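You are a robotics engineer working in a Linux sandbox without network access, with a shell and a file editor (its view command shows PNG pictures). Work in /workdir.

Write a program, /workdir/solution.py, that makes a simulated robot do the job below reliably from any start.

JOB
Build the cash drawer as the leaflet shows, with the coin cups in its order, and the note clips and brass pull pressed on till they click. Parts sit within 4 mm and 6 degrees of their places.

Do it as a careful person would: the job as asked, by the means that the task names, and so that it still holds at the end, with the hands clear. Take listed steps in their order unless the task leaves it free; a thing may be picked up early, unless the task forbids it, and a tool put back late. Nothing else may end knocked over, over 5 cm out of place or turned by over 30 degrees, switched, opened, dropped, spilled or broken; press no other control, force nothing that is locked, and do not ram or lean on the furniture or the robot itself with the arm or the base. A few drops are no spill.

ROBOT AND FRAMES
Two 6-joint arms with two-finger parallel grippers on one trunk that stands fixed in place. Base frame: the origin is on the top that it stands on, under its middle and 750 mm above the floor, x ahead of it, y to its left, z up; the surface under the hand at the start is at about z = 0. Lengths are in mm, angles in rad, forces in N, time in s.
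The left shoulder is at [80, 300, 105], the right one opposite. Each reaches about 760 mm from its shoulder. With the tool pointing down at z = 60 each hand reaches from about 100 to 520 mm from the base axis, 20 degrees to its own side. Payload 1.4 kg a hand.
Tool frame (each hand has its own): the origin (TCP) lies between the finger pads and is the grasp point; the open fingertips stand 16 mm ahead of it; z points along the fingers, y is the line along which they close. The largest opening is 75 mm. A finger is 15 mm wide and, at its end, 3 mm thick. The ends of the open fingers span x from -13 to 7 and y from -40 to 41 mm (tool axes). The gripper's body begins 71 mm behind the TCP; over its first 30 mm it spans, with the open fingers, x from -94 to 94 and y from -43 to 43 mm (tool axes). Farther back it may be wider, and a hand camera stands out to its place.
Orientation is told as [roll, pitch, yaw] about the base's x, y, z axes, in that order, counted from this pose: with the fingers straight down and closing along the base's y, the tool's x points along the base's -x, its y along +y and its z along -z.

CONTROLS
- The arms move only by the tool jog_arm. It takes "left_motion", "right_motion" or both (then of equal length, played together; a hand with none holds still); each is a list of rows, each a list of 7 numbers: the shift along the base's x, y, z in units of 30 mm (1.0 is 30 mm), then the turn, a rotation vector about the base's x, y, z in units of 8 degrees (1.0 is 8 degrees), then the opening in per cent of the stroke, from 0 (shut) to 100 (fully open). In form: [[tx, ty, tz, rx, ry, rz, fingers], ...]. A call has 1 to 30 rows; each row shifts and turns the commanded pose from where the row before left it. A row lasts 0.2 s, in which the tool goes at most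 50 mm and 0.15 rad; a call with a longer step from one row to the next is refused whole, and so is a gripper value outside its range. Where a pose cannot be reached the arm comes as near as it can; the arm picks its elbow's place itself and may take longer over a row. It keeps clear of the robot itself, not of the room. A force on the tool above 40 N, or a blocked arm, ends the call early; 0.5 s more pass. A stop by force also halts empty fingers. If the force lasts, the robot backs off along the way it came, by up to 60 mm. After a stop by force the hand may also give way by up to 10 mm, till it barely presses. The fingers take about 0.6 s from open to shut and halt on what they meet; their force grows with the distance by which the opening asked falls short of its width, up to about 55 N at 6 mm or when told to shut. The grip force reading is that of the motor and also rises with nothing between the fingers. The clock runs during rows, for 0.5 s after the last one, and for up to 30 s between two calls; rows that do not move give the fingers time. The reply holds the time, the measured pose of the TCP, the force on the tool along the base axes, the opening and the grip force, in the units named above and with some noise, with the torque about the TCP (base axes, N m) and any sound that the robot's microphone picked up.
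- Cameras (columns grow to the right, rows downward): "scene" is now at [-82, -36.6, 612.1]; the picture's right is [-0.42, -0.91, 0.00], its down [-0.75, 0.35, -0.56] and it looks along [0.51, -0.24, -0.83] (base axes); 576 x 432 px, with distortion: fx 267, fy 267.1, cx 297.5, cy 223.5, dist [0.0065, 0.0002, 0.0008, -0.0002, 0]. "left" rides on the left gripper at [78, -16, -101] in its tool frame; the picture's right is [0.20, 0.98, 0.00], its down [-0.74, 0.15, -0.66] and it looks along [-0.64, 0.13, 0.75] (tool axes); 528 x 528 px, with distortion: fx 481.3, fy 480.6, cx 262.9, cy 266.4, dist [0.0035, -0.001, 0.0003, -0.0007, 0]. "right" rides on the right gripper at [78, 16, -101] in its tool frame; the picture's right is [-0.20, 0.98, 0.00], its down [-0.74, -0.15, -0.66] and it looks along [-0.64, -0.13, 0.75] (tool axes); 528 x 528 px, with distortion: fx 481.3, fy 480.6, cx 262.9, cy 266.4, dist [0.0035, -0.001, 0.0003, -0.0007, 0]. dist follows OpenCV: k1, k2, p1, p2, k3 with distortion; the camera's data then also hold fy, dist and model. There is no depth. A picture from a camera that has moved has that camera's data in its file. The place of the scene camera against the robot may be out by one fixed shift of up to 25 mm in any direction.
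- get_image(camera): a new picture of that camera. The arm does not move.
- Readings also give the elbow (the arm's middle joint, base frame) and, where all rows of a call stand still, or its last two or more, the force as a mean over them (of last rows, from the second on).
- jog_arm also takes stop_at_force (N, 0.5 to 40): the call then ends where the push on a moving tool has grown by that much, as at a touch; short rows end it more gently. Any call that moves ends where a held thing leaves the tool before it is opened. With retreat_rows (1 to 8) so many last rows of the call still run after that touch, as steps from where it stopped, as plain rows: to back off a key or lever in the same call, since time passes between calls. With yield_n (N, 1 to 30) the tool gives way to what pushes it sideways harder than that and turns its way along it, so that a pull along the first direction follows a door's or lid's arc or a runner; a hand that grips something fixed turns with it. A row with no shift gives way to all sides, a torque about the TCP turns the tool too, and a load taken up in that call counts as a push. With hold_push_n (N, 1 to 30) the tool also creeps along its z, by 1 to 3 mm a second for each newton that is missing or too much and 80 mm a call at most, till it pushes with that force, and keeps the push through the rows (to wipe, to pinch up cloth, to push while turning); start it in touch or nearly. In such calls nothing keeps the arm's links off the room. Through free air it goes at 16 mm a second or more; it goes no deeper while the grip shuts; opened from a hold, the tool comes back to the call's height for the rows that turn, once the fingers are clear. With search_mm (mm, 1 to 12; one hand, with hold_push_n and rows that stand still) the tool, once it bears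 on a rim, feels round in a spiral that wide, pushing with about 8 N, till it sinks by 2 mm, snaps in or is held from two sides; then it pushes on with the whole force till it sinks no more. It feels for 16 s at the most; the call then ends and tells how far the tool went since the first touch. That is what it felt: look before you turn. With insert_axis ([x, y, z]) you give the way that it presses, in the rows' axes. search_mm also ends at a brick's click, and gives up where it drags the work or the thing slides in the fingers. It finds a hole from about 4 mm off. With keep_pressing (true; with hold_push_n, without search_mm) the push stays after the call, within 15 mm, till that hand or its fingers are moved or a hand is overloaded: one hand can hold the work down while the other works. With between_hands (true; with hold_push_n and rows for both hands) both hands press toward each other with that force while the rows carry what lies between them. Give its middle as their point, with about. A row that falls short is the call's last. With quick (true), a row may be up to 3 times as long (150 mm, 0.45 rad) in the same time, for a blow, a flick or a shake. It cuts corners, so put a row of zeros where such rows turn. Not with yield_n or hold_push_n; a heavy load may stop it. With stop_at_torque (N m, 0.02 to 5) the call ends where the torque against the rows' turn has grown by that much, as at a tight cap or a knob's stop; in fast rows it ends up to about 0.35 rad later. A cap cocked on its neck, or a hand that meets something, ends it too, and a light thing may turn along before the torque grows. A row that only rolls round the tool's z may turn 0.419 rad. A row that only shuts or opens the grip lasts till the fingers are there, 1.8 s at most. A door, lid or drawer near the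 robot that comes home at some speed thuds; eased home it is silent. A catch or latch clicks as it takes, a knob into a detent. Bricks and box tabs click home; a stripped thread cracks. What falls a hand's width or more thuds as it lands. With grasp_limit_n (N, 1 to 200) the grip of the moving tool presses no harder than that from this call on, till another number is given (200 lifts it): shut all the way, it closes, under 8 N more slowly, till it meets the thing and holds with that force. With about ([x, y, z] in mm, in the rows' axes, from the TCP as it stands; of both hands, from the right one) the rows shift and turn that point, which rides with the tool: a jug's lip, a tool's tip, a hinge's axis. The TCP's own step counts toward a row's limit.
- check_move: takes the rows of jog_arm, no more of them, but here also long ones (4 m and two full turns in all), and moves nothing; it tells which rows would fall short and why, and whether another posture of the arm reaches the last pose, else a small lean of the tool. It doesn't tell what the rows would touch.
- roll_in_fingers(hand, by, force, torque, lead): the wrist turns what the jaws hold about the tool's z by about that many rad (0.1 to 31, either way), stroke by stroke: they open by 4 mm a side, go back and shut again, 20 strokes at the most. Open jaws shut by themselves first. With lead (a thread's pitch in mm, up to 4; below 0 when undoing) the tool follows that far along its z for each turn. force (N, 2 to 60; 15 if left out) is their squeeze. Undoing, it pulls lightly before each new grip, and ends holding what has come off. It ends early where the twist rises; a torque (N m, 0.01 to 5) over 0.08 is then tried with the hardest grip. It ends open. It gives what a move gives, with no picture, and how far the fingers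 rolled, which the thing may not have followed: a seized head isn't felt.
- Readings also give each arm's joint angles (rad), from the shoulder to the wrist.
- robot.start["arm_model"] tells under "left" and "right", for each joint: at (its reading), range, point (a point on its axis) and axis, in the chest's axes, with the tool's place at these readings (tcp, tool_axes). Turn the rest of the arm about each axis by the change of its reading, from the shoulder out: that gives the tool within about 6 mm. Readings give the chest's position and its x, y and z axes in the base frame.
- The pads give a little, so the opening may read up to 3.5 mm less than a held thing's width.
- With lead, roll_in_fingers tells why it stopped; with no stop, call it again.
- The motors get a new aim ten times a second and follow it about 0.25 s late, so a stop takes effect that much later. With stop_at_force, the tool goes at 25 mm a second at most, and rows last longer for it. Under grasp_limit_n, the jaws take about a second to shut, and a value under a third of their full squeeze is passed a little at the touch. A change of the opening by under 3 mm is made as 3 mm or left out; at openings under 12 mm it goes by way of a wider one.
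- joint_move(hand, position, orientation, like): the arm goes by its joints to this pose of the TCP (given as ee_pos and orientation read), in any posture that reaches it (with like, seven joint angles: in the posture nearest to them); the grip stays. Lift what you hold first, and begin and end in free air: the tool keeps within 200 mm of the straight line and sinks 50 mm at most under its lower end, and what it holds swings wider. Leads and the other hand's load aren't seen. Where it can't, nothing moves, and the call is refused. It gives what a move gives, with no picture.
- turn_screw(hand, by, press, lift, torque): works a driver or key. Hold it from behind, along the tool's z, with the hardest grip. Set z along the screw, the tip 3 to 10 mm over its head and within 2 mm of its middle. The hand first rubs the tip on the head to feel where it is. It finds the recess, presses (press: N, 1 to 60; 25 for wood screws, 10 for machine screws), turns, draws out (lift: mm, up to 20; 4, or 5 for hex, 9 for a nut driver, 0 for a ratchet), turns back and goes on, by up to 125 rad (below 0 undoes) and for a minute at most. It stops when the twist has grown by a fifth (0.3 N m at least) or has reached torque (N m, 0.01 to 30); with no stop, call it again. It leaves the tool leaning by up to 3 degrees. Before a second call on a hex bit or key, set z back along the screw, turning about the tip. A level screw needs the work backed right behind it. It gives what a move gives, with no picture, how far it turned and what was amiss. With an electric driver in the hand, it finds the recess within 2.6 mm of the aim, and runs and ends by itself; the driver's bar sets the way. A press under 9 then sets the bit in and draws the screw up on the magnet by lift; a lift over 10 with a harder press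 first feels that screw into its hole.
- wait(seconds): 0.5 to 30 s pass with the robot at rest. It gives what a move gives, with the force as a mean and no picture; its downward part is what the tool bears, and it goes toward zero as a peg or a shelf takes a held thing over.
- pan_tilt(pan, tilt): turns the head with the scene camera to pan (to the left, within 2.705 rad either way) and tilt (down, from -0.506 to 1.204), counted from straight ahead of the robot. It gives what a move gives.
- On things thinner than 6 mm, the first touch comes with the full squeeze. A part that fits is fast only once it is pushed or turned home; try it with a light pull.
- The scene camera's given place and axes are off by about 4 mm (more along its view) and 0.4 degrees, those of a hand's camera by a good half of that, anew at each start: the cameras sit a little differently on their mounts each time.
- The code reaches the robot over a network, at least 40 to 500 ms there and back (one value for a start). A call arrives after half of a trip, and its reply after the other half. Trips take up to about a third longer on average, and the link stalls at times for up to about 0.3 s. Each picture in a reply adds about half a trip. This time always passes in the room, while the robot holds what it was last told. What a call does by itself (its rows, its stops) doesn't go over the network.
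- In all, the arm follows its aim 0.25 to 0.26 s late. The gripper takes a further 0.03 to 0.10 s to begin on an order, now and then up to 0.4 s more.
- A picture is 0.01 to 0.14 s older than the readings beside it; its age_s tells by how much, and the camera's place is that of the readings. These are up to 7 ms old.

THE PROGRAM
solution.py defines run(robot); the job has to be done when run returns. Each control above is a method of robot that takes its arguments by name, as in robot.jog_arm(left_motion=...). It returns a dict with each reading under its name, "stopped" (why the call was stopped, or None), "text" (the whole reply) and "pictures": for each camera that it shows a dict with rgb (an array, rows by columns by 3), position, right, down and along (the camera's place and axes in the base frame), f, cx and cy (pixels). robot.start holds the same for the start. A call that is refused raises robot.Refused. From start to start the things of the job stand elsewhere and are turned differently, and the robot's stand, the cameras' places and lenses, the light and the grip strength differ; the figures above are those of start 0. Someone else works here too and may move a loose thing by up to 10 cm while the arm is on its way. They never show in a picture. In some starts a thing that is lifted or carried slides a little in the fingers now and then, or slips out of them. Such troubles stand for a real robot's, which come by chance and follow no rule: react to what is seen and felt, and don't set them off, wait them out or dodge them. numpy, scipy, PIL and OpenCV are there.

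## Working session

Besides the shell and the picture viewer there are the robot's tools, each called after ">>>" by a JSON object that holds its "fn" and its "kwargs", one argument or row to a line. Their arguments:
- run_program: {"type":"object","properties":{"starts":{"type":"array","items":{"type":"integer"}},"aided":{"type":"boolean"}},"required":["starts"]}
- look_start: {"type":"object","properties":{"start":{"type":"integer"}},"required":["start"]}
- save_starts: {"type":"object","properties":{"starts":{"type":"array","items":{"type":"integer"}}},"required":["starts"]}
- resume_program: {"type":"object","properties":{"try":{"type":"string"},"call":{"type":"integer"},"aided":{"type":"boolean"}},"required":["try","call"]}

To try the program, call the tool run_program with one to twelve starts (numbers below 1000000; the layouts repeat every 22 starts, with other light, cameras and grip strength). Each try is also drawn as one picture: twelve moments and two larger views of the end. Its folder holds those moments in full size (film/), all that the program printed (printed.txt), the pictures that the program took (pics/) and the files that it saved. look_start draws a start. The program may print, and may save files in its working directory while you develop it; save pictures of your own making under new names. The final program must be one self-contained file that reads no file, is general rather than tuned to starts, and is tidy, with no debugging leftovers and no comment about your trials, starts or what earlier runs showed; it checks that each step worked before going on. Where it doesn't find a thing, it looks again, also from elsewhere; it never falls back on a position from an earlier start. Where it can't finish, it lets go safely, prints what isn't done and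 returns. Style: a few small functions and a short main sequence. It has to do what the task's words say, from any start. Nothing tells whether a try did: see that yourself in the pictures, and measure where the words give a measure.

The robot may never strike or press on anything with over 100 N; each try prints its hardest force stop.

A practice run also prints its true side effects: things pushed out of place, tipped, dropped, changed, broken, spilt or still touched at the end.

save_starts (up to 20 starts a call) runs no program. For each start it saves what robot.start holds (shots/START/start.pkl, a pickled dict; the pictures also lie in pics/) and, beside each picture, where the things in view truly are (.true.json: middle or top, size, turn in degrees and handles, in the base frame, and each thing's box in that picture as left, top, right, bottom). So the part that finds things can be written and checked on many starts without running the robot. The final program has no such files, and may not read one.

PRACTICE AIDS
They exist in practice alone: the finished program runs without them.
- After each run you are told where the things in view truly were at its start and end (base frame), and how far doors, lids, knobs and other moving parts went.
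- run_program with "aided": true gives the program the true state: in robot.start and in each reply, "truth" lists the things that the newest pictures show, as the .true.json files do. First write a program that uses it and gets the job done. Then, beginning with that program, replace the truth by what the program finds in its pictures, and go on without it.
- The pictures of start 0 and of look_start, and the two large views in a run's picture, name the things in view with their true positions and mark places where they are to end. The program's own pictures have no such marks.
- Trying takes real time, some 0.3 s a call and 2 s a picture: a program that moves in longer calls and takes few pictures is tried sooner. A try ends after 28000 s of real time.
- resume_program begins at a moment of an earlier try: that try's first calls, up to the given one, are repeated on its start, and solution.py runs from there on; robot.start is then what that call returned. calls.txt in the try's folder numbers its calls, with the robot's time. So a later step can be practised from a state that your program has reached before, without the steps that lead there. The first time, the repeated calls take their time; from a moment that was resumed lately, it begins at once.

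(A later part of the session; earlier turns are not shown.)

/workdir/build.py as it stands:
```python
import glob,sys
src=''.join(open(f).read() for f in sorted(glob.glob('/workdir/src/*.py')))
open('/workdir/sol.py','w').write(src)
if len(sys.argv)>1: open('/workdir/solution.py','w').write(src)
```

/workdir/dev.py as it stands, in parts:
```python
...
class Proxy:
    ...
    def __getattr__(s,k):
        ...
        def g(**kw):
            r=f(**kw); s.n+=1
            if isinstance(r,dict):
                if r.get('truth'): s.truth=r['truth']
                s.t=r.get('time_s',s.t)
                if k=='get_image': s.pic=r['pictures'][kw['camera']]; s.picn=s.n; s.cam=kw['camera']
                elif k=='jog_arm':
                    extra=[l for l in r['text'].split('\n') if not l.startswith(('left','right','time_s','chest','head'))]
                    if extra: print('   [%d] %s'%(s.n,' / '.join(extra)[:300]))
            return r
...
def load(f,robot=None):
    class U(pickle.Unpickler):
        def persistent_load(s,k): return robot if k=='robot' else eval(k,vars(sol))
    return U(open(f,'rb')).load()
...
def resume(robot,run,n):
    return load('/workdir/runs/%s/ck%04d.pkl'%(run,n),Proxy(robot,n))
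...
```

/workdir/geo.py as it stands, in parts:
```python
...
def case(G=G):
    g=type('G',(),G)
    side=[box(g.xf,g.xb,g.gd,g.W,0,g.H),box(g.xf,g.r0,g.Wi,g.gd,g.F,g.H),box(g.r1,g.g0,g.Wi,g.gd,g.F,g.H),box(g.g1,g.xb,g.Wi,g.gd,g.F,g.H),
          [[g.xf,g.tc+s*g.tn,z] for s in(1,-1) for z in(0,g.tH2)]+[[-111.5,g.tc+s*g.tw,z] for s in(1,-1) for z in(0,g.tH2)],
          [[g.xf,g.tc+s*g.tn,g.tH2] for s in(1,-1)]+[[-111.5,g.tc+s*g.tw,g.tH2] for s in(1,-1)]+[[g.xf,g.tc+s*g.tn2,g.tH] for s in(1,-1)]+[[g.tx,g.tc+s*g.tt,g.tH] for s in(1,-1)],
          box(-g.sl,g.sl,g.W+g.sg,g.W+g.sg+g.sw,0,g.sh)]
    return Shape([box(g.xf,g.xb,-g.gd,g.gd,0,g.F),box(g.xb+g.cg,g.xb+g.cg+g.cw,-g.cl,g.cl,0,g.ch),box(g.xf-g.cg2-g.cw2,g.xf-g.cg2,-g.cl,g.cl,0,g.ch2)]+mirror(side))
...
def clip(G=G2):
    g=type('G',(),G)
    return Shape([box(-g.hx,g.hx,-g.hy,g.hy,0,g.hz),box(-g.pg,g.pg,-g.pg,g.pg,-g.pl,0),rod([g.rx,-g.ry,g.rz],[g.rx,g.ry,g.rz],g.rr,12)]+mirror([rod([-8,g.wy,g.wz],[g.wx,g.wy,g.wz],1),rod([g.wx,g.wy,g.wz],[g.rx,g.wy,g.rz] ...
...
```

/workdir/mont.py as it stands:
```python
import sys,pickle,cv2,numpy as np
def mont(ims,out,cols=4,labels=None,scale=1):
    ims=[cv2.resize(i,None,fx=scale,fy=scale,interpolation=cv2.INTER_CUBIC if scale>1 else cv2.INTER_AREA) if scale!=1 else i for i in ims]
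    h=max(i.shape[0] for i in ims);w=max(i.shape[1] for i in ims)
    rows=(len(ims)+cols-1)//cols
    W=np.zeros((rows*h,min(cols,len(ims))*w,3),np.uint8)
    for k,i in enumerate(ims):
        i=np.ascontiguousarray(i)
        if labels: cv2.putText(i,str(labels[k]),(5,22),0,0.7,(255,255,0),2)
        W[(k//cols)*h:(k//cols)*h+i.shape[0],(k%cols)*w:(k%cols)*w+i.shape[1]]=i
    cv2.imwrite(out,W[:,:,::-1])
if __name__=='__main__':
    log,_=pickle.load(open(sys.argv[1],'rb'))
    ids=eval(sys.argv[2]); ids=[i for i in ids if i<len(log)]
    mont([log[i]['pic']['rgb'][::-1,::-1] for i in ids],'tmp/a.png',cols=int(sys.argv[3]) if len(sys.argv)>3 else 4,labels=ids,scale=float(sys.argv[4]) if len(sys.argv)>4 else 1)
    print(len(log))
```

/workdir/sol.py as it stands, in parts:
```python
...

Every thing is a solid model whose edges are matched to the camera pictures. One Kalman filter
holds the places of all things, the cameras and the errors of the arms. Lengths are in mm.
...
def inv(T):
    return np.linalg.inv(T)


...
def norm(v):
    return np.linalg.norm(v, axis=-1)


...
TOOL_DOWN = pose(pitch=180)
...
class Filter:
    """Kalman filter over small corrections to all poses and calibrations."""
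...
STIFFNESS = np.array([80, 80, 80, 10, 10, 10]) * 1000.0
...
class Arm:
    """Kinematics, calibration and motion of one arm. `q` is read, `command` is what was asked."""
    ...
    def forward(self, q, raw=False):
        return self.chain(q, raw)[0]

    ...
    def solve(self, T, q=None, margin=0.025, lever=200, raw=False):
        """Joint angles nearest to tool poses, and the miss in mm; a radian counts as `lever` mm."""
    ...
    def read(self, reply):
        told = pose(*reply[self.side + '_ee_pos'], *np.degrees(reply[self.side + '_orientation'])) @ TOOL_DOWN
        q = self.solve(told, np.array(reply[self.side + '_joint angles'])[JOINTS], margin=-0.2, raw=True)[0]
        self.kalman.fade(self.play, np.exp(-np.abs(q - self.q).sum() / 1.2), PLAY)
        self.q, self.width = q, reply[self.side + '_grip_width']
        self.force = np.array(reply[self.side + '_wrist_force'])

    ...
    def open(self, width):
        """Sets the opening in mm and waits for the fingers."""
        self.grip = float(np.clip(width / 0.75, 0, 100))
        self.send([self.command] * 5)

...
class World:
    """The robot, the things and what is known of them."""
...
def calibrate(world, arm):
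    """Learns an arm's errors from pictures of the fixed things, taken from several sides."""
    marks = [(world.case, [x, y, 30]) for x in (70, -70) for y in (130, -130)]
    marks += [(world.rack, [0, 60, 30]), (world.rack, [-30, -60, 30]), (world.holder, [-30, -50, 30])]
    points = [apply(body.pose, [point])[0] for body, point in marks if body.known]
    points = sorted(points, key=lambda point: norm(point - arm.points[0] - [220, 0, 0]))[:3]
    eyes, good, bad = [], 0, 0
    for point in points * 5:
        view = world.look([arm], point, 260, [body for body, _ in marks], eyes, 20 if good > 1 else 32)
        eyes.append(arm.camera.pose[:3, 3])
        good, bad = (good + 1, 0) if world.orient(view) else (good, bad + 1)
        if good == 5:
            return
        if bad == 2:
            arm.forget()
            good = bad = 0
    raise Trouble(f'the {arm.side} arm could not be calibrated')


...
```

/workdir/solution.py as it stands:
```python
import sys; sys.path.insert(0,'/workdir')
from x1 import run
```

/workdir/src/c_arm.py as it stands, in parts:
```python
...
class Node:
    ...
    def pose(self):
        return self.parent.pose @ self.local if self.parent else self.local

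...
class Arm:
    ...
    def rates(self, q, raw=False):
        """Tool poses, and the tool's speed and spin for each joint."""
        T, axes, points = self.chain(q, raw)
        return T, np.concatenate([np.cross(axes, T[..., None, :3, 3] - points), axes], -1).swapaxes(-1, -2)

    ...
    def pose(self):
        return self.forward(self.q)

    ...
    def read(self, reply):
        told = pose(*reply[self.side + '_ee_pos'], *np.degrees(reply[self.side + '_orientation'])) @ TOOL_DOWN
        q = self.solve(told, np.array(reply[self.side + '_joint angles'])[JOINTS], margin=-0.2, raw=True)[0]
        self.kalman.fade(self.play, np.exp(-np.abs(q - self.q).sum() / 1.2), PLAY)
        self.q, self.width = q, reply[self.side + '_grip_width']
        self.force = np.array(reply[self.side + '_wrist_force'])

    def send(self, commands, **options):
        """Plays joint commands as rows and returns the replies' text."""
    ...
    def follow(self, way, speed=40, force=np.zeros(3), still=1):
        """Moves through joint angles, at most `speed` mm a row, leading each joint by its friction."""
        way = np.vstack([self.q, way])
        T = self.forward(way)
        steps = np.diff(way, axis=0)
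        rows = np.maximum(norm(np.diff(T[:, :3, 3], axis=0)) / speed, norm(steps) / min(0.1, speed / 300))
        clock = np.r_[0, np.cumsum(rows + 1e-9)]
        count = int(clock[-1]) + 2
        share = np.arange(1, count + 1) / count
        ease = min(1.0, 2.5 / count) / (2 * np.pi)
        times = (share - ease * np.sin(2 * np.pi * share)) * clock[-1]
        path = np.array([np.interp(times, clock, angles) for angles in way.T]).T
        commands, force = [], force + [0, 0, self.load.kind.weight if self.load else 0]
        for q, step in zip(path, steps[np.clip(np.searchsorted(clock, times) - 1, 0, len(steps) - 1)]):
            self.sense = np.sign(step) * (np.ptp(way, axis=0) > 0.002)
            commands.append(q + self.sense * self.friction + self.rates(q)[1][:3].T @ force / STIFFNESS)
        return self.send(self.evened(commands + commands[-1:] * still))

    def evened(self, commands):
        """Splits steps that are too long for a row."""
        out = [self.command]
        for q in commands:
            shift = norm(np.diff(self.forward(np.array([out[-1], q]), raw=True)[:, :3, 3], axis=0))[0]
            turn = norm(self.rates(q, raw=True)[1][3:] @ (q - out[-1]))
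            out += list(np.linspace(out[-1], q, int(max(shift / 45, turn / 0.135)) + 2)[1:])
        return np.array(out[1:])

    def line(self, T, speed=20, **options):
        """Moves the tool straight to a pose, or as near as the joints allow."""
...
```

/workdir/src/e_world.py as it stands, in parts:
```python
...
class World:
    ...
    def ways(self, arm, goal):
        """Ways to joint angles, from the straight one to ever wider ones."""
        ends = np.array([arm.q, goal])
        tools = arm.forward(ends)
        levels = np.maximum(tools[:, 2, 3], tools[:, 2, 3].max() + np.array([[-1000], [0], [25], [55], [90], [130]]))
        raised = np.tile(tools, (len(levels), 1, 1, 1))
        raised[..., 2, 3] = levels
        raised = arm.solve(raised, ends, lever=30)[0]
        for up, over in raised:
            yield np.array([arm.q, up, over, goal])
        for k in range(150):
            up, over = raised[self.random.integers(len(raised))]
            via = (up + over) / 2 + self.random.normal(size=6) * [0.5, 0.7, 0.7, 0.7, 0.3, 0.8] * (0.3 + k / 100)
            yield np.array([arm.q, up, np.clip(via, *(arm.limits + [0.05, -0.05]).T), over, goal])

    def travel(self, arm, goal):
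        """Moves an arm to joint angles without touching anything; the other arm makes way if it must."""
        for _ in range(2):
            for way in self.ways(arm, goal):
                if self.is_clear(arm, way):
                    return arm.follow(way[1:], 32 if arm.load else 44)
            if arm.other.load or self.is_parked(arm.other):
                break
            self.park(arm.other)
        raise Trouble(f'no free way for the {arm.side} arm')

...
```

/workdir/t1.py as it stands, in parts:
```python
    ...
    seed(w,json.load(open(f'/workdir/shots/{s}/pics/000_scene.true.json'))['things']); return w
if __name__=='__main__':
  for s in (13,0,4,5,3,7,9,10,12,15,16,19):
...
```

```bash
cd /workdir; sed -i 's/20 if good > 1 else 32/18 if good > 1 else 28/' src/g_steps.py; python build.py; wc -l sol.py
cat > fake.py <<'EOF'
"""kinematic stand-in for the robot: no contact, blank pictures"""
from dev import *
import json,dev
class Fake:
    Refused=type('Refused',(Exception,),{})
    def __init__(s,n):
        s.start=pickle.load(open(f'/workdir/shots/{n}/start.pkl','rb'))
        s.start['truth']=json.load(open(f'/workdir/shots/{n}/pics/000_scene.true.json'))['things']
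        k=Filter(); s.arms={h:Arm(s,h,k) for h in('left','right')}; s.T={h:a.forward(a.q,True) for h,a in s.arms.items()}; s.t=0; s.pics=0
        s.held={h:0 for h in s.arms}
    def reply(s):
        r=dict(stopped=None,text='',time_s=s.t)
        for h,a in s.arms.items():
            T=a.forward(a.q,True); r[h+'_ee_pos']=T[:3,3]; r[h+'_orientation']=Rotation.from_matrix((T@TOOL_DOWN)[:3,:3]).as_euler('xyz')
            r[h+'_joint angles']=np.insert(a.q,2,0); r[h+'_grip_width']=a.width; r[h+'_wrist_force']=[0,0,0]
        return r
    def jog_arm(s,left_motion=None,right_motion=None,**kw):
        for h,rows in(('left',left_motion),('right',right_motion)):
            if rows is None: continue
            a=s.arms[h]; assert len(rows)<=30
            for row in np.array(rows):
                assert norm(row[:3])*30<=50 and np.radians(norm(row[3:6])*8)<=.15,row
                s.T[h][:3,3]+=row[:3]*30; s.T[h][:3,:3]=Rotation.from_rotvec(row[3:6]*8,degrees=True).as_matrix()@s.T[h][:3,:3]
                a.q=a.solve(s.T[h],a.q,margin=0,raw=True)[0]; a.width=max(row[6]*.75,s.held[h]); s.t+=.2
        s.t+=.8; return s.reply()
    def wait(s,seconds): s.t+=seconds; return s.reply()
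    def pan_tilt(s,pan,tilt): return s.reply()
    def get_image(s,camera): s.pics+=1; return dict(pictures={camera:s.start['pictures'][camera]})
def blind():
    World.snap=dev._snap; dev.checkpoint=lambda *a:0
    sol.fit=dev.fit=lambda v,b,*a,**k:{x:(1,50) for x in b}
if __name__=='__main__':
    blind(); os.chdir('tmp'); m=__import__(sys.argv[1]); t=time.time(); f=Fake(int(sys.argv[2])); m.run(f); print('sim',f.t,'pics',f.pics,'cpu',time.time()-t)
EOF
python fake.py x1 3
```

```text
938 sol.py
   [1] 
   [3] 
   [5] 
   [7] 
   [9] 
  right b [0. 0. 0.] d [0. 0. 0. 0. 0. 0.] k [0. 0. 0. 0. 0. 0.] mount [0. 0. 0. 0. 0. 0.]
grasp (0.0 0.0 12.0 | -180.00 16.00 -90.00) 4.2998928261384736e-07
   [11] 
   [13] 
   [14] 
   [16] 
   [17] 
   [18] 
   [19] 
   [20] 
settle False (-1.9 2.5 6.6 | -0.27 -0.02 0.63)
   [21] 
closed 0.0 (-1.9 2.5 6.6 | -0.27 -0.02 0.63)
in hand (1.9 0.0 -6.6 | 0.00 0.02 -0.00)
in hand (1.9 0.0 -6.6 | 0.00 0.02 -0.00)
   [23] 
in hand (1.9 0.0 -6.6 | 0.00 0.02 -0.00)
   [25] 
   [26] 
   [27] 
   [28] 
   [29] 
   [30] 
before False (-0.7 1.3 61.8 | -0.18 -1.44 -0.76)
after (-0.7 1.3 61.8 | -0.18 -1.44 -0.76) in hand (1.9 0.0 -6.6 | 0.00 0.02 -0.00)
   [32] 
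   [33] 
   [34] 
   [35] 
   [36] 
before False (0.6 -1.3 52.2 | 0.25 1.44 0.73)
after (0.6 -1.3 52.2 | 0.25 1.44 0.73) in hand (1.9 0.0 -6.6 | 0.00 0.02 -0.00)
   [38] 
   [39] 
   [40] 
   [41] 
   [42] 
before False (-0.7 1.3 61.8 | -0.18 -1.44 -0.76)
after (-0.7 1.3 61.8 | -0.18 -1.44 -0.76) in hand (1.9 0.0 -6.6 | 0.00 0.02 -0.00)
  right b [0. 0. 0.] d [0. 0. 0. 0. 0. 0.] k [0. 0. 0. 0. 0. 0.] mount [0. 0. 0. 0. 0. 0.]
   [44] 
sim 67.20000000000016 pics 14 cpu 1.6740005016326904
```

```bash
cd /workdir; python - <<'EOF'
s=open('src/c_arm.py').read()
s=s.replace('''    def evened(self, commands):''','''    def glide(self, way):
        """Follows a way through free air, and learns the joints' friction from their lag."""
        start = self.q
        self.follow(way, 32 if self.load else 44)
        if not self.load:
            lag = np.clip((self.command - self.q) * self.sense, 0, 0.04)
            self.friction = self.friction + 0.15 * (lag - self.friction) * (np.abs(self.q - start) > 0.05)

    def evened(self, commands):''')
open('src/c_arm.py','w').write(s)
s=open('src/e_world.py').read()
s=s.replace("return arm.follow(way[1:], 32 if arm.load else 44)","return arm.glide(way[1:])")
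s=s.replace('''        for up, over in raised:
            yield np.array([arm.q, up, over, goal])''','''        yield ends
        for up, over in raised[1:]:
            yield np.array([arm.q, up, over, goal])''')
open('src/e_world.py','w').write(s)
s=open('src/c_arm.py').read()
s=s.replace('''        way = np.vstack([self.q, way])
''','''        way = np.vstack([self.q, way])
        way = way[np.r_[True, norm(np.diff(way, axis=0))[:-1] > 0.002, True]]
        way = np.delete(way, -2, 0) if len(way) > 2 and norm(way[-1] - way[-2]) < 0.002 else way
''')
open('src/c_arm.py','w').write(s)
s=open('fake.py').read()
s=s.replace("a.q=a.solve(s.T[h],a.q,margin=0,raw=True)[0];","a.command=a.solve(s.T[h],a.command,margin=0,raw=True)[0]; a.q=np.clip(a.q,a.command-a.friction,a.command+a.friction);")
open('fake.py','w').write(s)
s=open('dev.py').read()
s=s.replace("if not l.startswith((","if l and not l.startswith((")
open('dev.py','w').write(s)
EOF
python build.py; python fake.py x1 3
```

```text
  right b [0. 0. 0.] d [0. 0. 0. 0. 0. 0.] k [0. 0. 0. 0. 0. 0.] mount [0. 0. 0. 0. 0. 0.]
grasp (0.0 0.0 12.0 | -180.00 16.00 -90.00) 4.2998928261384736e-07
settle True (-0.0 0.0 -0.0 | 0.00 0.00 -0.00)
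closed 0.0 (-0.0 0.0 -0.0 | 0.00 0.00 -0.00)
in hand (0.0 0.0 0.0 | 0.00 -0.00 -0.00)
in hand (0.0 0.0 0.0 | 0.00 -0.00 -0.00)
in hand (0.0 0.0 0.0 | 0.00 -0.00 -0.00)
before True (-0.1 0.2 57.0 | 0.05 0.04 0.01)
after (-0.1 0.2 57.0 | 0.05 0.04 0.01) in hand (0.0 0.0 0.0 | 0.00 -0.00 -0.00)
before True (-0.1 0.2 57.0 | 0.05 0.04 0.01)
after (-0.1 0.2 57.0 | 0.05 0.04 0.01) in hand (0.0 0.0 0.0 | 0.00 -0.00 -0.00)
before True (-0.1 0.2 57.0 | 0.05 0.04 0.01)
after (-0.1 0.2 57.0 | 0.05 0.04 0.01) in hand (0.0 0.0 0.0 | 0.00 -0.00 -0.00)
  right b [0. 0. 0.] d [0. 0. 0. 0. 0. 0.] k [0. 0. 0. 0. 0. 0.] mount [0. 0. 0. 0. 0. 0.]
sim 46.20000000000007 pics 14 cpu 1.6454620361328125
```

>>> {"fn": "run_program", "kwargs": {
  "starts": [3],
  "aided": true
}}

```text
start 3: the program ran to its end; ended at 69 s after 46 calls; force stops 0; side effects: till back is still touched; picture: runs/010_start3/film.png
truly, at the start (base frame, mm): notched cross rail middle [346.0, -360.0, 23.0], turned -90.0 degrees; drawer divider middle [270.0, -360.0, 29.0], turned -90.0 degrees; drawer divider middle [308.0, -360.0, 29.0], turned -90.0 degrees; grooved back board middle [388.0, -360.0, 32.0], turned -90.0 degrees; oak drawer front middle [440.0, -360.0, 41.0], turned -90.0 degrees; coin cup middle [323.0, 330.0, 27.0], turned -13.0 degrees; coin cup middle [138.0, 175.0, 27.0], turned 38.0 degrees; coin cup middle [110.0, -30.0, 27.0], turned -17.0 degrees; coin cup middle [201.0, 259.0, 27.0], turned -103.0 degrees; coin cup middle [455.0, 172.0, 27.0], turned 77.0 degrees; coin cup middle [295.0, 215.0, 27.0], turned -43.0 degrees; note clip middle [426.0, 350.0, 34.0], turned -90.0 degrees; note clip middle [426.0, 300.0, 34.0], turned -90.0 degrees; note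 clip middle [426.0, 250.0, 34.0], turned -90.0 degrees; brass edge pull middle [180.0, 91.0, 9.0], turned 29.0 degrees; yellow plug middle [331.0, 400.0, 7.0], turned -90.0 degrees
truly, at the end (base frame, mm): notched cross rail middle [346.0, -360.0, 23.0], turned -90.0 degrees; drawer divider middle [270.0, -360.0, 29.0], turned -90.0 degrees; drawer divider middle [308.0, -360.0, 29.0], turned -90.0 degrees; grooved back board middle [433.0, -14.0, 92.0], turned -90.0 degrees; oak drawer front middle [440.0, -360.0, 41.0], turned -90.0 degrees; coin cup middle [323.0, 330.0, 27.0], turned -13.0 degrees; coin cup middle [138.0, 175.0, 27.0], turned 38.0 degrees; coin cup middle [110.0, -30.0, 27.0], turned -17.0 degrees; coin cup middle [201.0, 259.0, 27.0], turned -103.0 degrees; coin cup middle [455.0, 172.0, 27.0], turned 77.0 degrees; coin cup middle [295.0, 215.0, 27.0], turned -43.0 degrees; note clip middle [426.0, 350.0, 34.0], turned -90.0 degrees; note clip middle [426.0, 300.0, 34.0], turned -90.0 degrees; note clip middle [426.0, 250.0, 34.0], turned -90.0 degrees; brass edge pull middle [180.0, 91.0, 9.0], turned 29.0 degrees; cash drawer case middle [339.0, -15.0, 30.0], turned -90.0 degrees
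5s case 0.79/158, rack 0.68/18 d1.0/0.0, back bo 0.78/33, cross r 0.83/34, divider 0.84/7, oak fro 0.81/7
  fit 8 cam 1.9mm 0.21deg 0.5s case 0.80/26, rack 0.73/33, back bo 0.83/130, cross r 0.84/101, divider 0.82/68, divider 0.85/102, oak fro 0.79/81
  fit 10 cam 0.7mm 0.55deg 0.4s rack 0.74/56, back bo 0.78/100, cross r 0.80/88, divider 0.81/61, divider 0.82/70, oak fro 0.72/16
  right b [-28.85  -4.39   1.64] d [ 0.32 -0.46  0.2  -7.19 -0.38  1.91] k [-0.37  0.1  -0.1  -0.18 -0.48 -0.08] mount [ 1.01 -0.37 -1.6  -0.08 -0.03 -0.09]
CHECKPOINT calibrated 10 t=22
grasp (0.0 0.0 12.0 | 180.00 -16.00 90.00) 1.2954256803304452e-06
  fit 12 cam 1.2mm 0.14deg 0.4s rack 0.70/63, back bo 0.79/116, cross r 0.84/123, divider 0.65/25, divider 0.75/65, oak fro 0.74/83
  fit 15 cam 1.2mm 0.21deg 0.3s rack 0.60/24, back bo 0.84/121, cross r 0.79/70, divider 0.43/2, divider 0.79/53, oak fro 0.81/101
settle False (-0.2 -1.0 0.1 | 0.39 0.18 0.03)
closed 11.4 (0.1 -1.1 -0.0 | 0.39 0.18 0.03)
in hand (-0.1 -0.0 0.0 | -0.00 -0.18 -0.00)
  fit 22 cam 1.2mm 0.16deg 0.3s rack 0.14/3, cross r 0.80/89, divider 0.74/53, oak fro 0.80/91
  fit 22 cam 0.0mm 0.00deg 0.1s back bo 0.83/65 d0.7/0.4
in hand (-0.8 0.1 -0.2 | -0.37 -0.16 0.03)
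  fit 24 cam 0.8mm 0.15deg 0.1s rack 0.53/10, cross r 0.80/79, divider 0.73/12, divider 0.79/77, oak fro 0.79/122
  fit 24 cam 0.0mm 0.00deg 0.1s back bo 0.81/66
in hand (-0.8 0.1 -0.1 | -0.38 0.06 0.04)
before False (0.3 -0.4 56.2 | -0.11 -0.03 -0.00)
  fit 31 cam 2.4mm 0.44deg 0.2s case 0.79/67
  fit 31 cam 0.0mm 0.00deg 0.1s back bo 0.84/64
after (-0.7 -1.7 54.2 | -0.60 0.37 0.01) in hand (-1.0 0.1 -0.2 | -0.35 -0.22 0.02)
before False (-1.3 -1.2 54.4 | -0.11 0.48 -0.19)
  fit 37 cam 0.3mm 0.06deg 0.1s case 0.80/62
  fit 37 cam 0.0mm 0.00deg 0.1s back bo 0.84/65
after (-1.2 -1.3 54.2 | -0.18 0.50 -0.13) in hand (-0.9 0.1 -0.2 | -0.32 -0.26 0.02)
before False (1.6 -0.1 59.0 | 0.18 -0.31 0.26)
  fit 43 cam 0.3mm 0.11deg 0.1s case 0.78/70
  fit 43 cam 0.0mm 0.00deg 0.1s back bo 0.84/65
after (1.3 -0.1 58.7 | 0.12 -0.20 0.26) in hand (-0.9 0.1 -0.2 | -0.30 -0.27 0.02)
  right b [-29.51  -3.74   5.89] d [ 0.16 -0.18  0.83 -8.03 -0.39  1.79] k [-0.47  0.17 -0.76  0.04 -0.48 -0.19] mount [ 0.49 -0.8  -1.4  -0.1   0.01 -0.08]
CHECKPOINT hover 43 t=65
  fit 45 cam 8.3mm 3.99deg 0.4s case 0.78/90, clip ho 0.79/59 d0.5/0.2
  fit 46 cam 16.5mm 0.25deg 0.3s case 0.72/6, rack 0.73/9, clip ho 0.72/6, cross r 0.85/3, divider 0.39/1, divider 0.47/1, oak fro 0.81/1
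```

```bash
cd /workdir; cat > ov.py <<'EOF'
import sys,cv2,glob
from mont import mont
d=glob.glob('/workdir/runs/%03d_start%s'%(int(sys.argv[1].split(':')[0]),(sys.argv[1].split(':')+['*'])[1]))[0]
ids=[int(i) for i in sys.argv[2].split(',')]
mont([cv2.imread(d+'/o%04d.jpg'%i)[...,::-1] for i in ids],'/workdir/tmp/a.png',cols=int(sys.argv[3]) if len(sys.argv)>3 else 3,labels=ids,scale=float(sys.argv[4]) if len(sys.argv)>4 else 1)
EOF
python ov.py 10 12,22,31,43,45,46; sed -n 15,44p runs/010_start3/calls.txt | tr '\n' ';'
```

```text
15 30.8 s get_image;16 33.0 s jog_arm;17 34.1 s jog_arm;18 35.3 s jog_arm;19 36.4 s jog_arm;20 37.6 s jog_arm;21 39.3 s jog_arm;22 39.4 s get_image;23 41.4 s jog_arm;24 41.5 s get_image;25 46.3 s jog_arm;26 47.9 s jog_arm;27 49.0 s jog_arm;28 50.2 s jog_arm;29 51.3 s jog_arm;30 52.5 s jog_arm;31 52.5 s get_image;32 54.1 s jog_arm;33 55.2 s jog_arm;34 56.4 s jog_arm;35 57.5 s jog_arm;36 58.7 s jog_arm;37 58.8 s get_image;38 60.2 s jog_arm;39 61.4 s jog_arm;40 62.7 s jog_arm;41 63.9 s jog_arm;42 65.2 s jog_arm;43 65.3 s get_image;44 67.9 s jog_arm;
```

View /workdir/tmp/a.png

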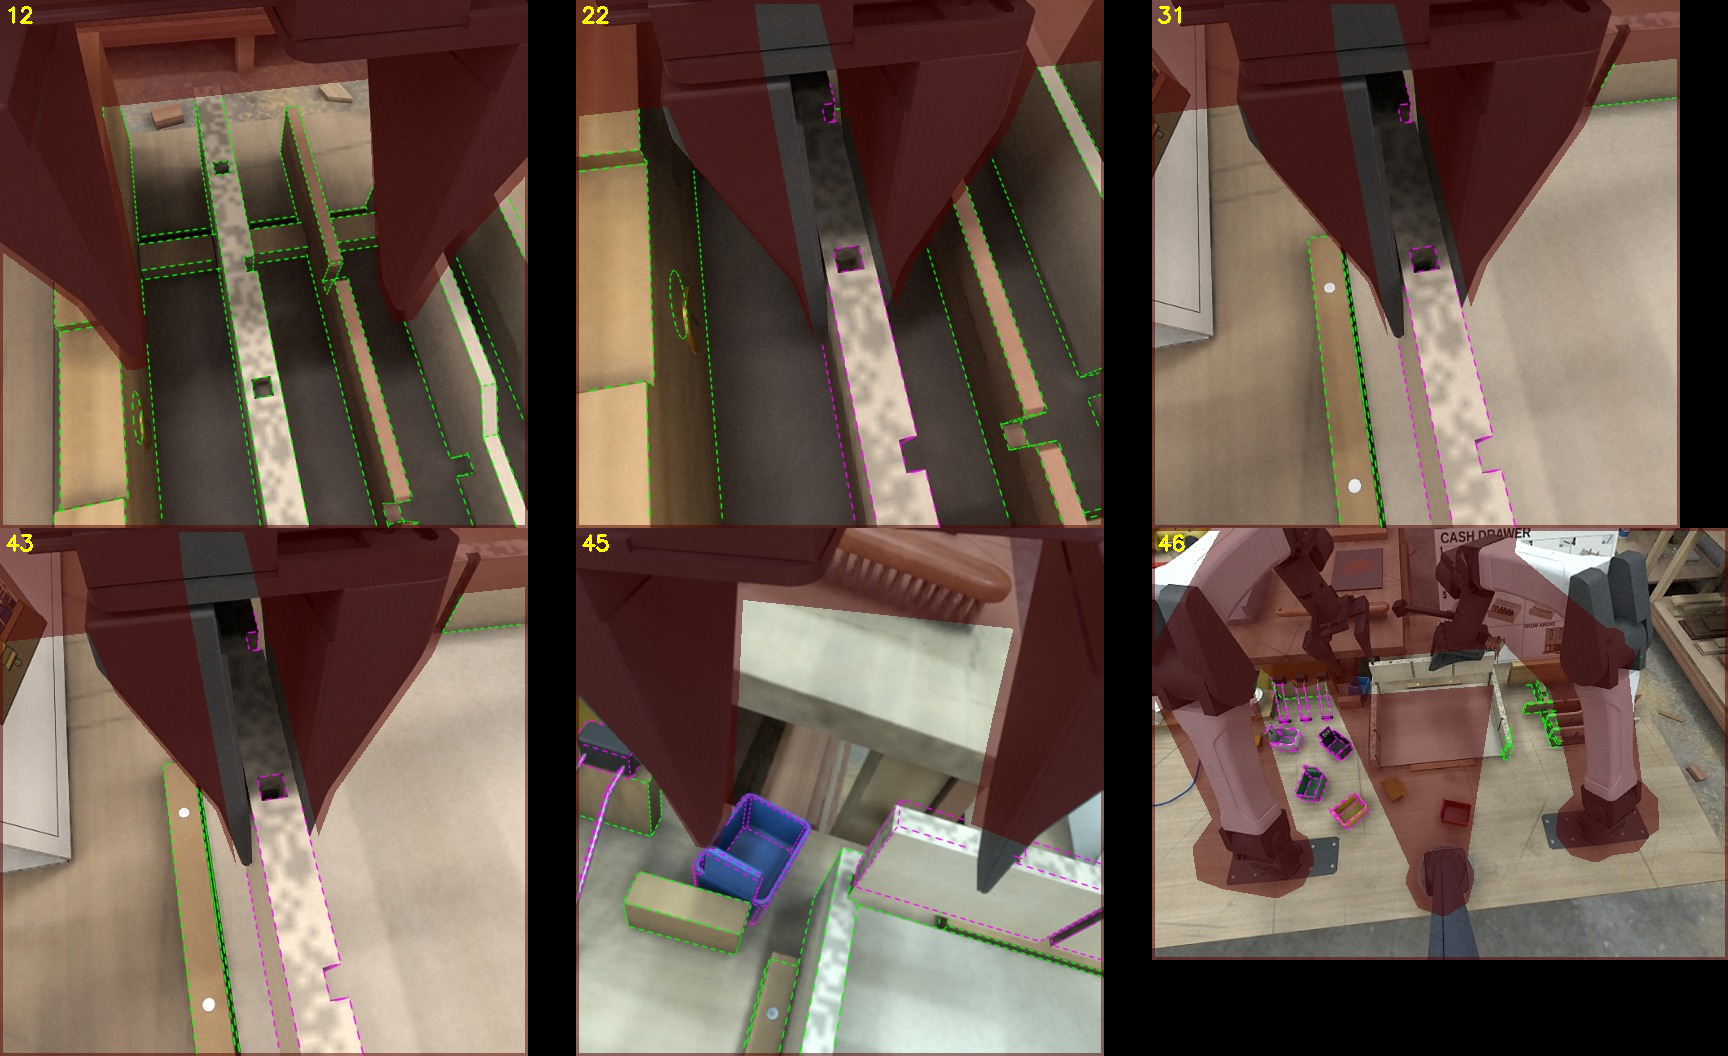

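```bash
cd /workdir; sed -i 's/MAST = .*/MAST = Shape([rod([0, 0, 0], [0, 0, 25], 55), rod([0, 0, 0], [-135, 0, 560], 30)])/' src/b_parts.py; python build.py
cat > x2.py <<'EOF'
from dev import *
def run(robot):
    w,g=resume(robot,'010_start3',43); L,R=w.arms; part=w.back; a=R
    print('friction',a.friction*1000)
    rng=np.random.default_rng(0); base=w.case.pose@pose(z=66)@part.goal@inv(part.local)
    f=lambda v:' '.join('%5.1f'%x for x in v)
    def err(q): return f((a.q-q)*1000)+' |'+f(a.rates(q)[1]@(a.q-q)*[1,1,1,139,139,139])
    for mode in ('dither8','dither14','slow','line'):
        print(mode); E=[]
        for k in range(6):
            T=pose(*rng.normal(size=3)*2)@base; q=a.solve(T,a.q)[0]
            lift=a.rates(q)[1][:3].T@[0,0,1.1]/STIFFNESS
            if mode[:6]=='dither':
                n=int(mode[6:]); amp=np.linspace(2.0,.7,n)[:,None]*a.friction*[1,1,-1,1,1,1]*(-1)**np.arange(n)[:,None]
                a.send(a.evened(list(q+lift+amp)+[q+lift]*2))
            elif mode=='slow':
                s=np.array([1,1,-1,1,1,1]); a.follow([q-s*.015],20,still=0); a.follow([q],1.0)
            else:
                a.line(pose(z=12)@T,8); a.line(T,4)
            print(err(q),'| lead',f((a.command-a.q)*1000)); E.append(a.rates(q)[1]@(a.q-q)*[1,1,1,139,139,139])
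        print('mean',f(np.mean(E,0)),'sd',f(np.std(E,0,ddof=1)))
EOF
sed -i 's/x1/x2/' solution.py
```

```text
(no output)
```

>>> {"fn": "resume_program", "kwargs": {
  "try": "runs/010_start3",
  "call": 43
}}

```text
start 3: the program ran to its end; ended at 149 s after 36 calls; force stops 0; side effects: till back is still touched; picture: runs/011_start3/film.png
truly, at the start (base frame, mm): notched cross rail middle [346.0, -360.0, 23.0], turned -90.0 degrees; drawer divider middle [270.0, -360.0, 29.0], turned -90.0 degrees; drawer divider middle [308.0, -360.0, 29.0], turned -90.0 degrees; grooved back board middle [388.0, -360.0, 32.0], turned -90.0 degrees; oak drawer front middle [440.0, -360.0, 41.0], turned -90.0 degrees; coin cup middle [323.0, 330.0, 27.0], turned -13.0 degrees; coin cup middle [138.0, 175.0, 27.0], turned 38.0 degrees; coin cup middle [110.0, -30.0, 27.0], turned -17.0 degrees; coin cup middle [201.0, 259.0, 27.0], turned -103.0 degrees; coin cup middle [455.0, 172.0, 27.0], turned 77.0 degrees; coin cup middle [295.0, 215.0, 27.0], turned -43.0 degrees; note clip middle [426.0, 350.0, 34.0], turned -90.0 degrees; note clip middle [426.0, 300.0, 34.0], turned -90.0 degrees; note clip middle [426.0, 250.0, 34.0], turned -90.0 degrees; brass edge pull middle [180.0, 91.0, 9.0], turned 29.0 degrees; yellow plug middle [331.0, 400.0, 7.0], turned -90.0 degrees
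truly, at the end (base frame, mm): notched cross rail middle [346.0, -360.0, 23.0], turned -90.0 degrees; drawer divider middle [270.0, -360.0, 29.0], turned -90.0 degrees; drawer divider middle [308.0, -360.0, 29.0], turned -90.0 degrees; grooved back board middle [428.0, -17.0, 93.0], turned -90.0 degrees; oak drawer front middle [440.0, -360.0, 41.0], turned -90.0 degrees; coin cup middle [323.0, 330.0, 27.0], turned -13.0 degrees; coin cup middle [138.0, 175.0, 27.0], turned 38.0 degrees; coin cup middle [110.0, -30.0, 27.0], turned -17.0 degrees; coin cup middle [201.0, 259.0, 27.0], turned -103.0 degrees; coin cup middle [455.0, 172.0, 27.0], turned 77.0 degrees; coin cup middle [295.0, 215.0, 27.0], turned -43.0 degrees; note clip middle [426.0, 350.0, 34.0], turned -90.0 degrees; note clip middle [426.0, 300.0, 34.0], turned -90.0 degrees; note clip middle [426.0, 250.0, 34.0], turned -90.0 degrees; brass edge pull middle [180.0, 91.0, 9.0], turned 29.0 degrees; cash drawer case middle [339.0, -15.0, 30.0], turned -90.0 degrees
  0.2  -6.2  -0.7   1.5  -0.6 | lead  -1.5 -13.0 -15.6   2.7  -9.5  -6.2
mean  -0.3  -0.0  -4.1  -0.6   1.1  -0.2 sd   1.1   0.7   3.5   0.4   1.0   0.4
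dither14
 -1.0  -8.7  17.1  -9.3  -0.3   2.0 | -0.9  -1.0  -0.6   0.1  -0.0  -0.4 | lead   1.0   2.2 -21.2   4.0  -8.4  -2.0
  3.8  -9.7  14.7  -8.7   1.6   6.3 | -1.6   0.9   0.5   0.0  -0.3  -0.3 | lead  -3.8   3.2 -18.8   3.5 -10.4  -6.4
  0.6  -7.1   3.4   1.2   1.1   1.0 | -0.9  -0.3   2.2   0.0  -0.3  -0.1 | lead  -0.6   0.6  -7.5  -6.4  -9.8  -1.0
 -0.6   8.6   2.4   0.2  -0.3  -0.1 | -0.3  -0.4  -4.7  -0.7   1.4  -0.1 | lead   0.6 -15.0  -6.5  -5.4  -8.4   0.0
 -0.5   6.9   8.3  -4.3  -0.4   0.0 | -0.6  -0.5  -5.5  -0.6   1.4  -0.1 | lead   0.5 -13.3 -12.5  -1.0  -8.3  -0.0
  1.3  -5.3  11.1  -4.6   0.1   1.9 | -1.4  -0.0  -0.6  -0.1   0.2  -0.1 | lead  -1.3  -1.1 -15.2  -0.6  -8.8  -1.9
mean  -0.9  -0.2  -1.5  -0.2   0.4  -0.2 sd   0.5   0.6   3.0   0.3   0.8   0.2
slow
 -3.8   0.2   7.8  -3.9  -6.7  -2.4 | -0.2  -0.9  -1.7   0.6   0.8  -0.1 | lead   7.2 -20.1 -24.5   9.8   9.0  14.9
 -2.1  -4.6  -2.1   1.6  -5.0   1.1 |  0.3  -0.2   3.1   0.9  -0.3  -0.4 | lead   5.5  11.6 -14.6   4.3   7.2  11.4
 -2.5 -10.9   2.9  -1.7  -4.2   4.8 |  0.4  -0.6   4.7   1.1  -0.8  -0.9 | lead   5.9  17.9 -19.7   7.5   6.5   7.6
 -0.5  -0.9  -0.2  -5.0  -1.4   5.5 |  1.3   0.5   0.8   0.6  -0.5  -0.8 | lead   3.9   7.9 -16.5  10.8   3.7   7.0
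 -2.6  -6.1  -5.8   2.8  -4.5   1.7 |  1.0  -0.2   4.8   1.1  -0.8  -0.5 | lead   6.0  13.0 -10.9   3.0   6.8  10.8
  0.3   0.8   3.2  -3.1  -2.8   6.4 |  0.0   0.5  -1.0   0.3   0.5  -0.8 | lead   3.1  -7.2 -20.0   8.9   5.0   6.0
mean   0.5  -0.1   1.8   0.8  -0.2  -0.6 sd   0.6   0.6   2.8   0.3   0.7   0.3
line
 -2.0  -4.8  17.1  -7.8  -2.2   1.6 | -1.1  -1.3  -2.4  -0.0   0.8  -0.5 | lead   1.9 -15.1  -8.6  -8.6   4.4  -1.7
  2.0  -8.6   6.1  -0.4  -1.5  -1.0 | -1.8   0.5   2.3   0.4  -0.3   0.4 | lead  -5.4   2.2   2.4 -16.0  -7.2 -11.5
  0.9  -2.7   4.2  -3.9  -2.7   3.6 | -0.3   0.7   0.4   0.5   0.0  -0.3 | lead  -0.9 -17.2   4.4 -12.5  -6.0 -16.1
 -1.6  -7.3  -5.0   5.2   1.4   0.7 |  0.5  -0.9   4.5   0.3  -0.9  -0.3 | lead   1.6 -12.6  13.5 -21.6   0.9 -13.2
 -0.4  -9.5   7.4  -5.7   0.5   3.0 |  0.1  -0.3   2.5   0.4  -0.9  -0.5 | lead   0.4  16.5   1.1 -10.8  -9.2 -15.5
 -2.7  19.0  -8.1   5.9  -1.9  -1.6 |  0.9  -0.6  -6.5  -0.8   2.1  -0.1 | lead   2.7 -38.8  16.6 -22.4  -6.8   1.6
mean  -0.3  -0.3   0.1   0.1   0.1  -0.2 sd   1.0   0.8   4.0   0.5   1.2   0.3
```

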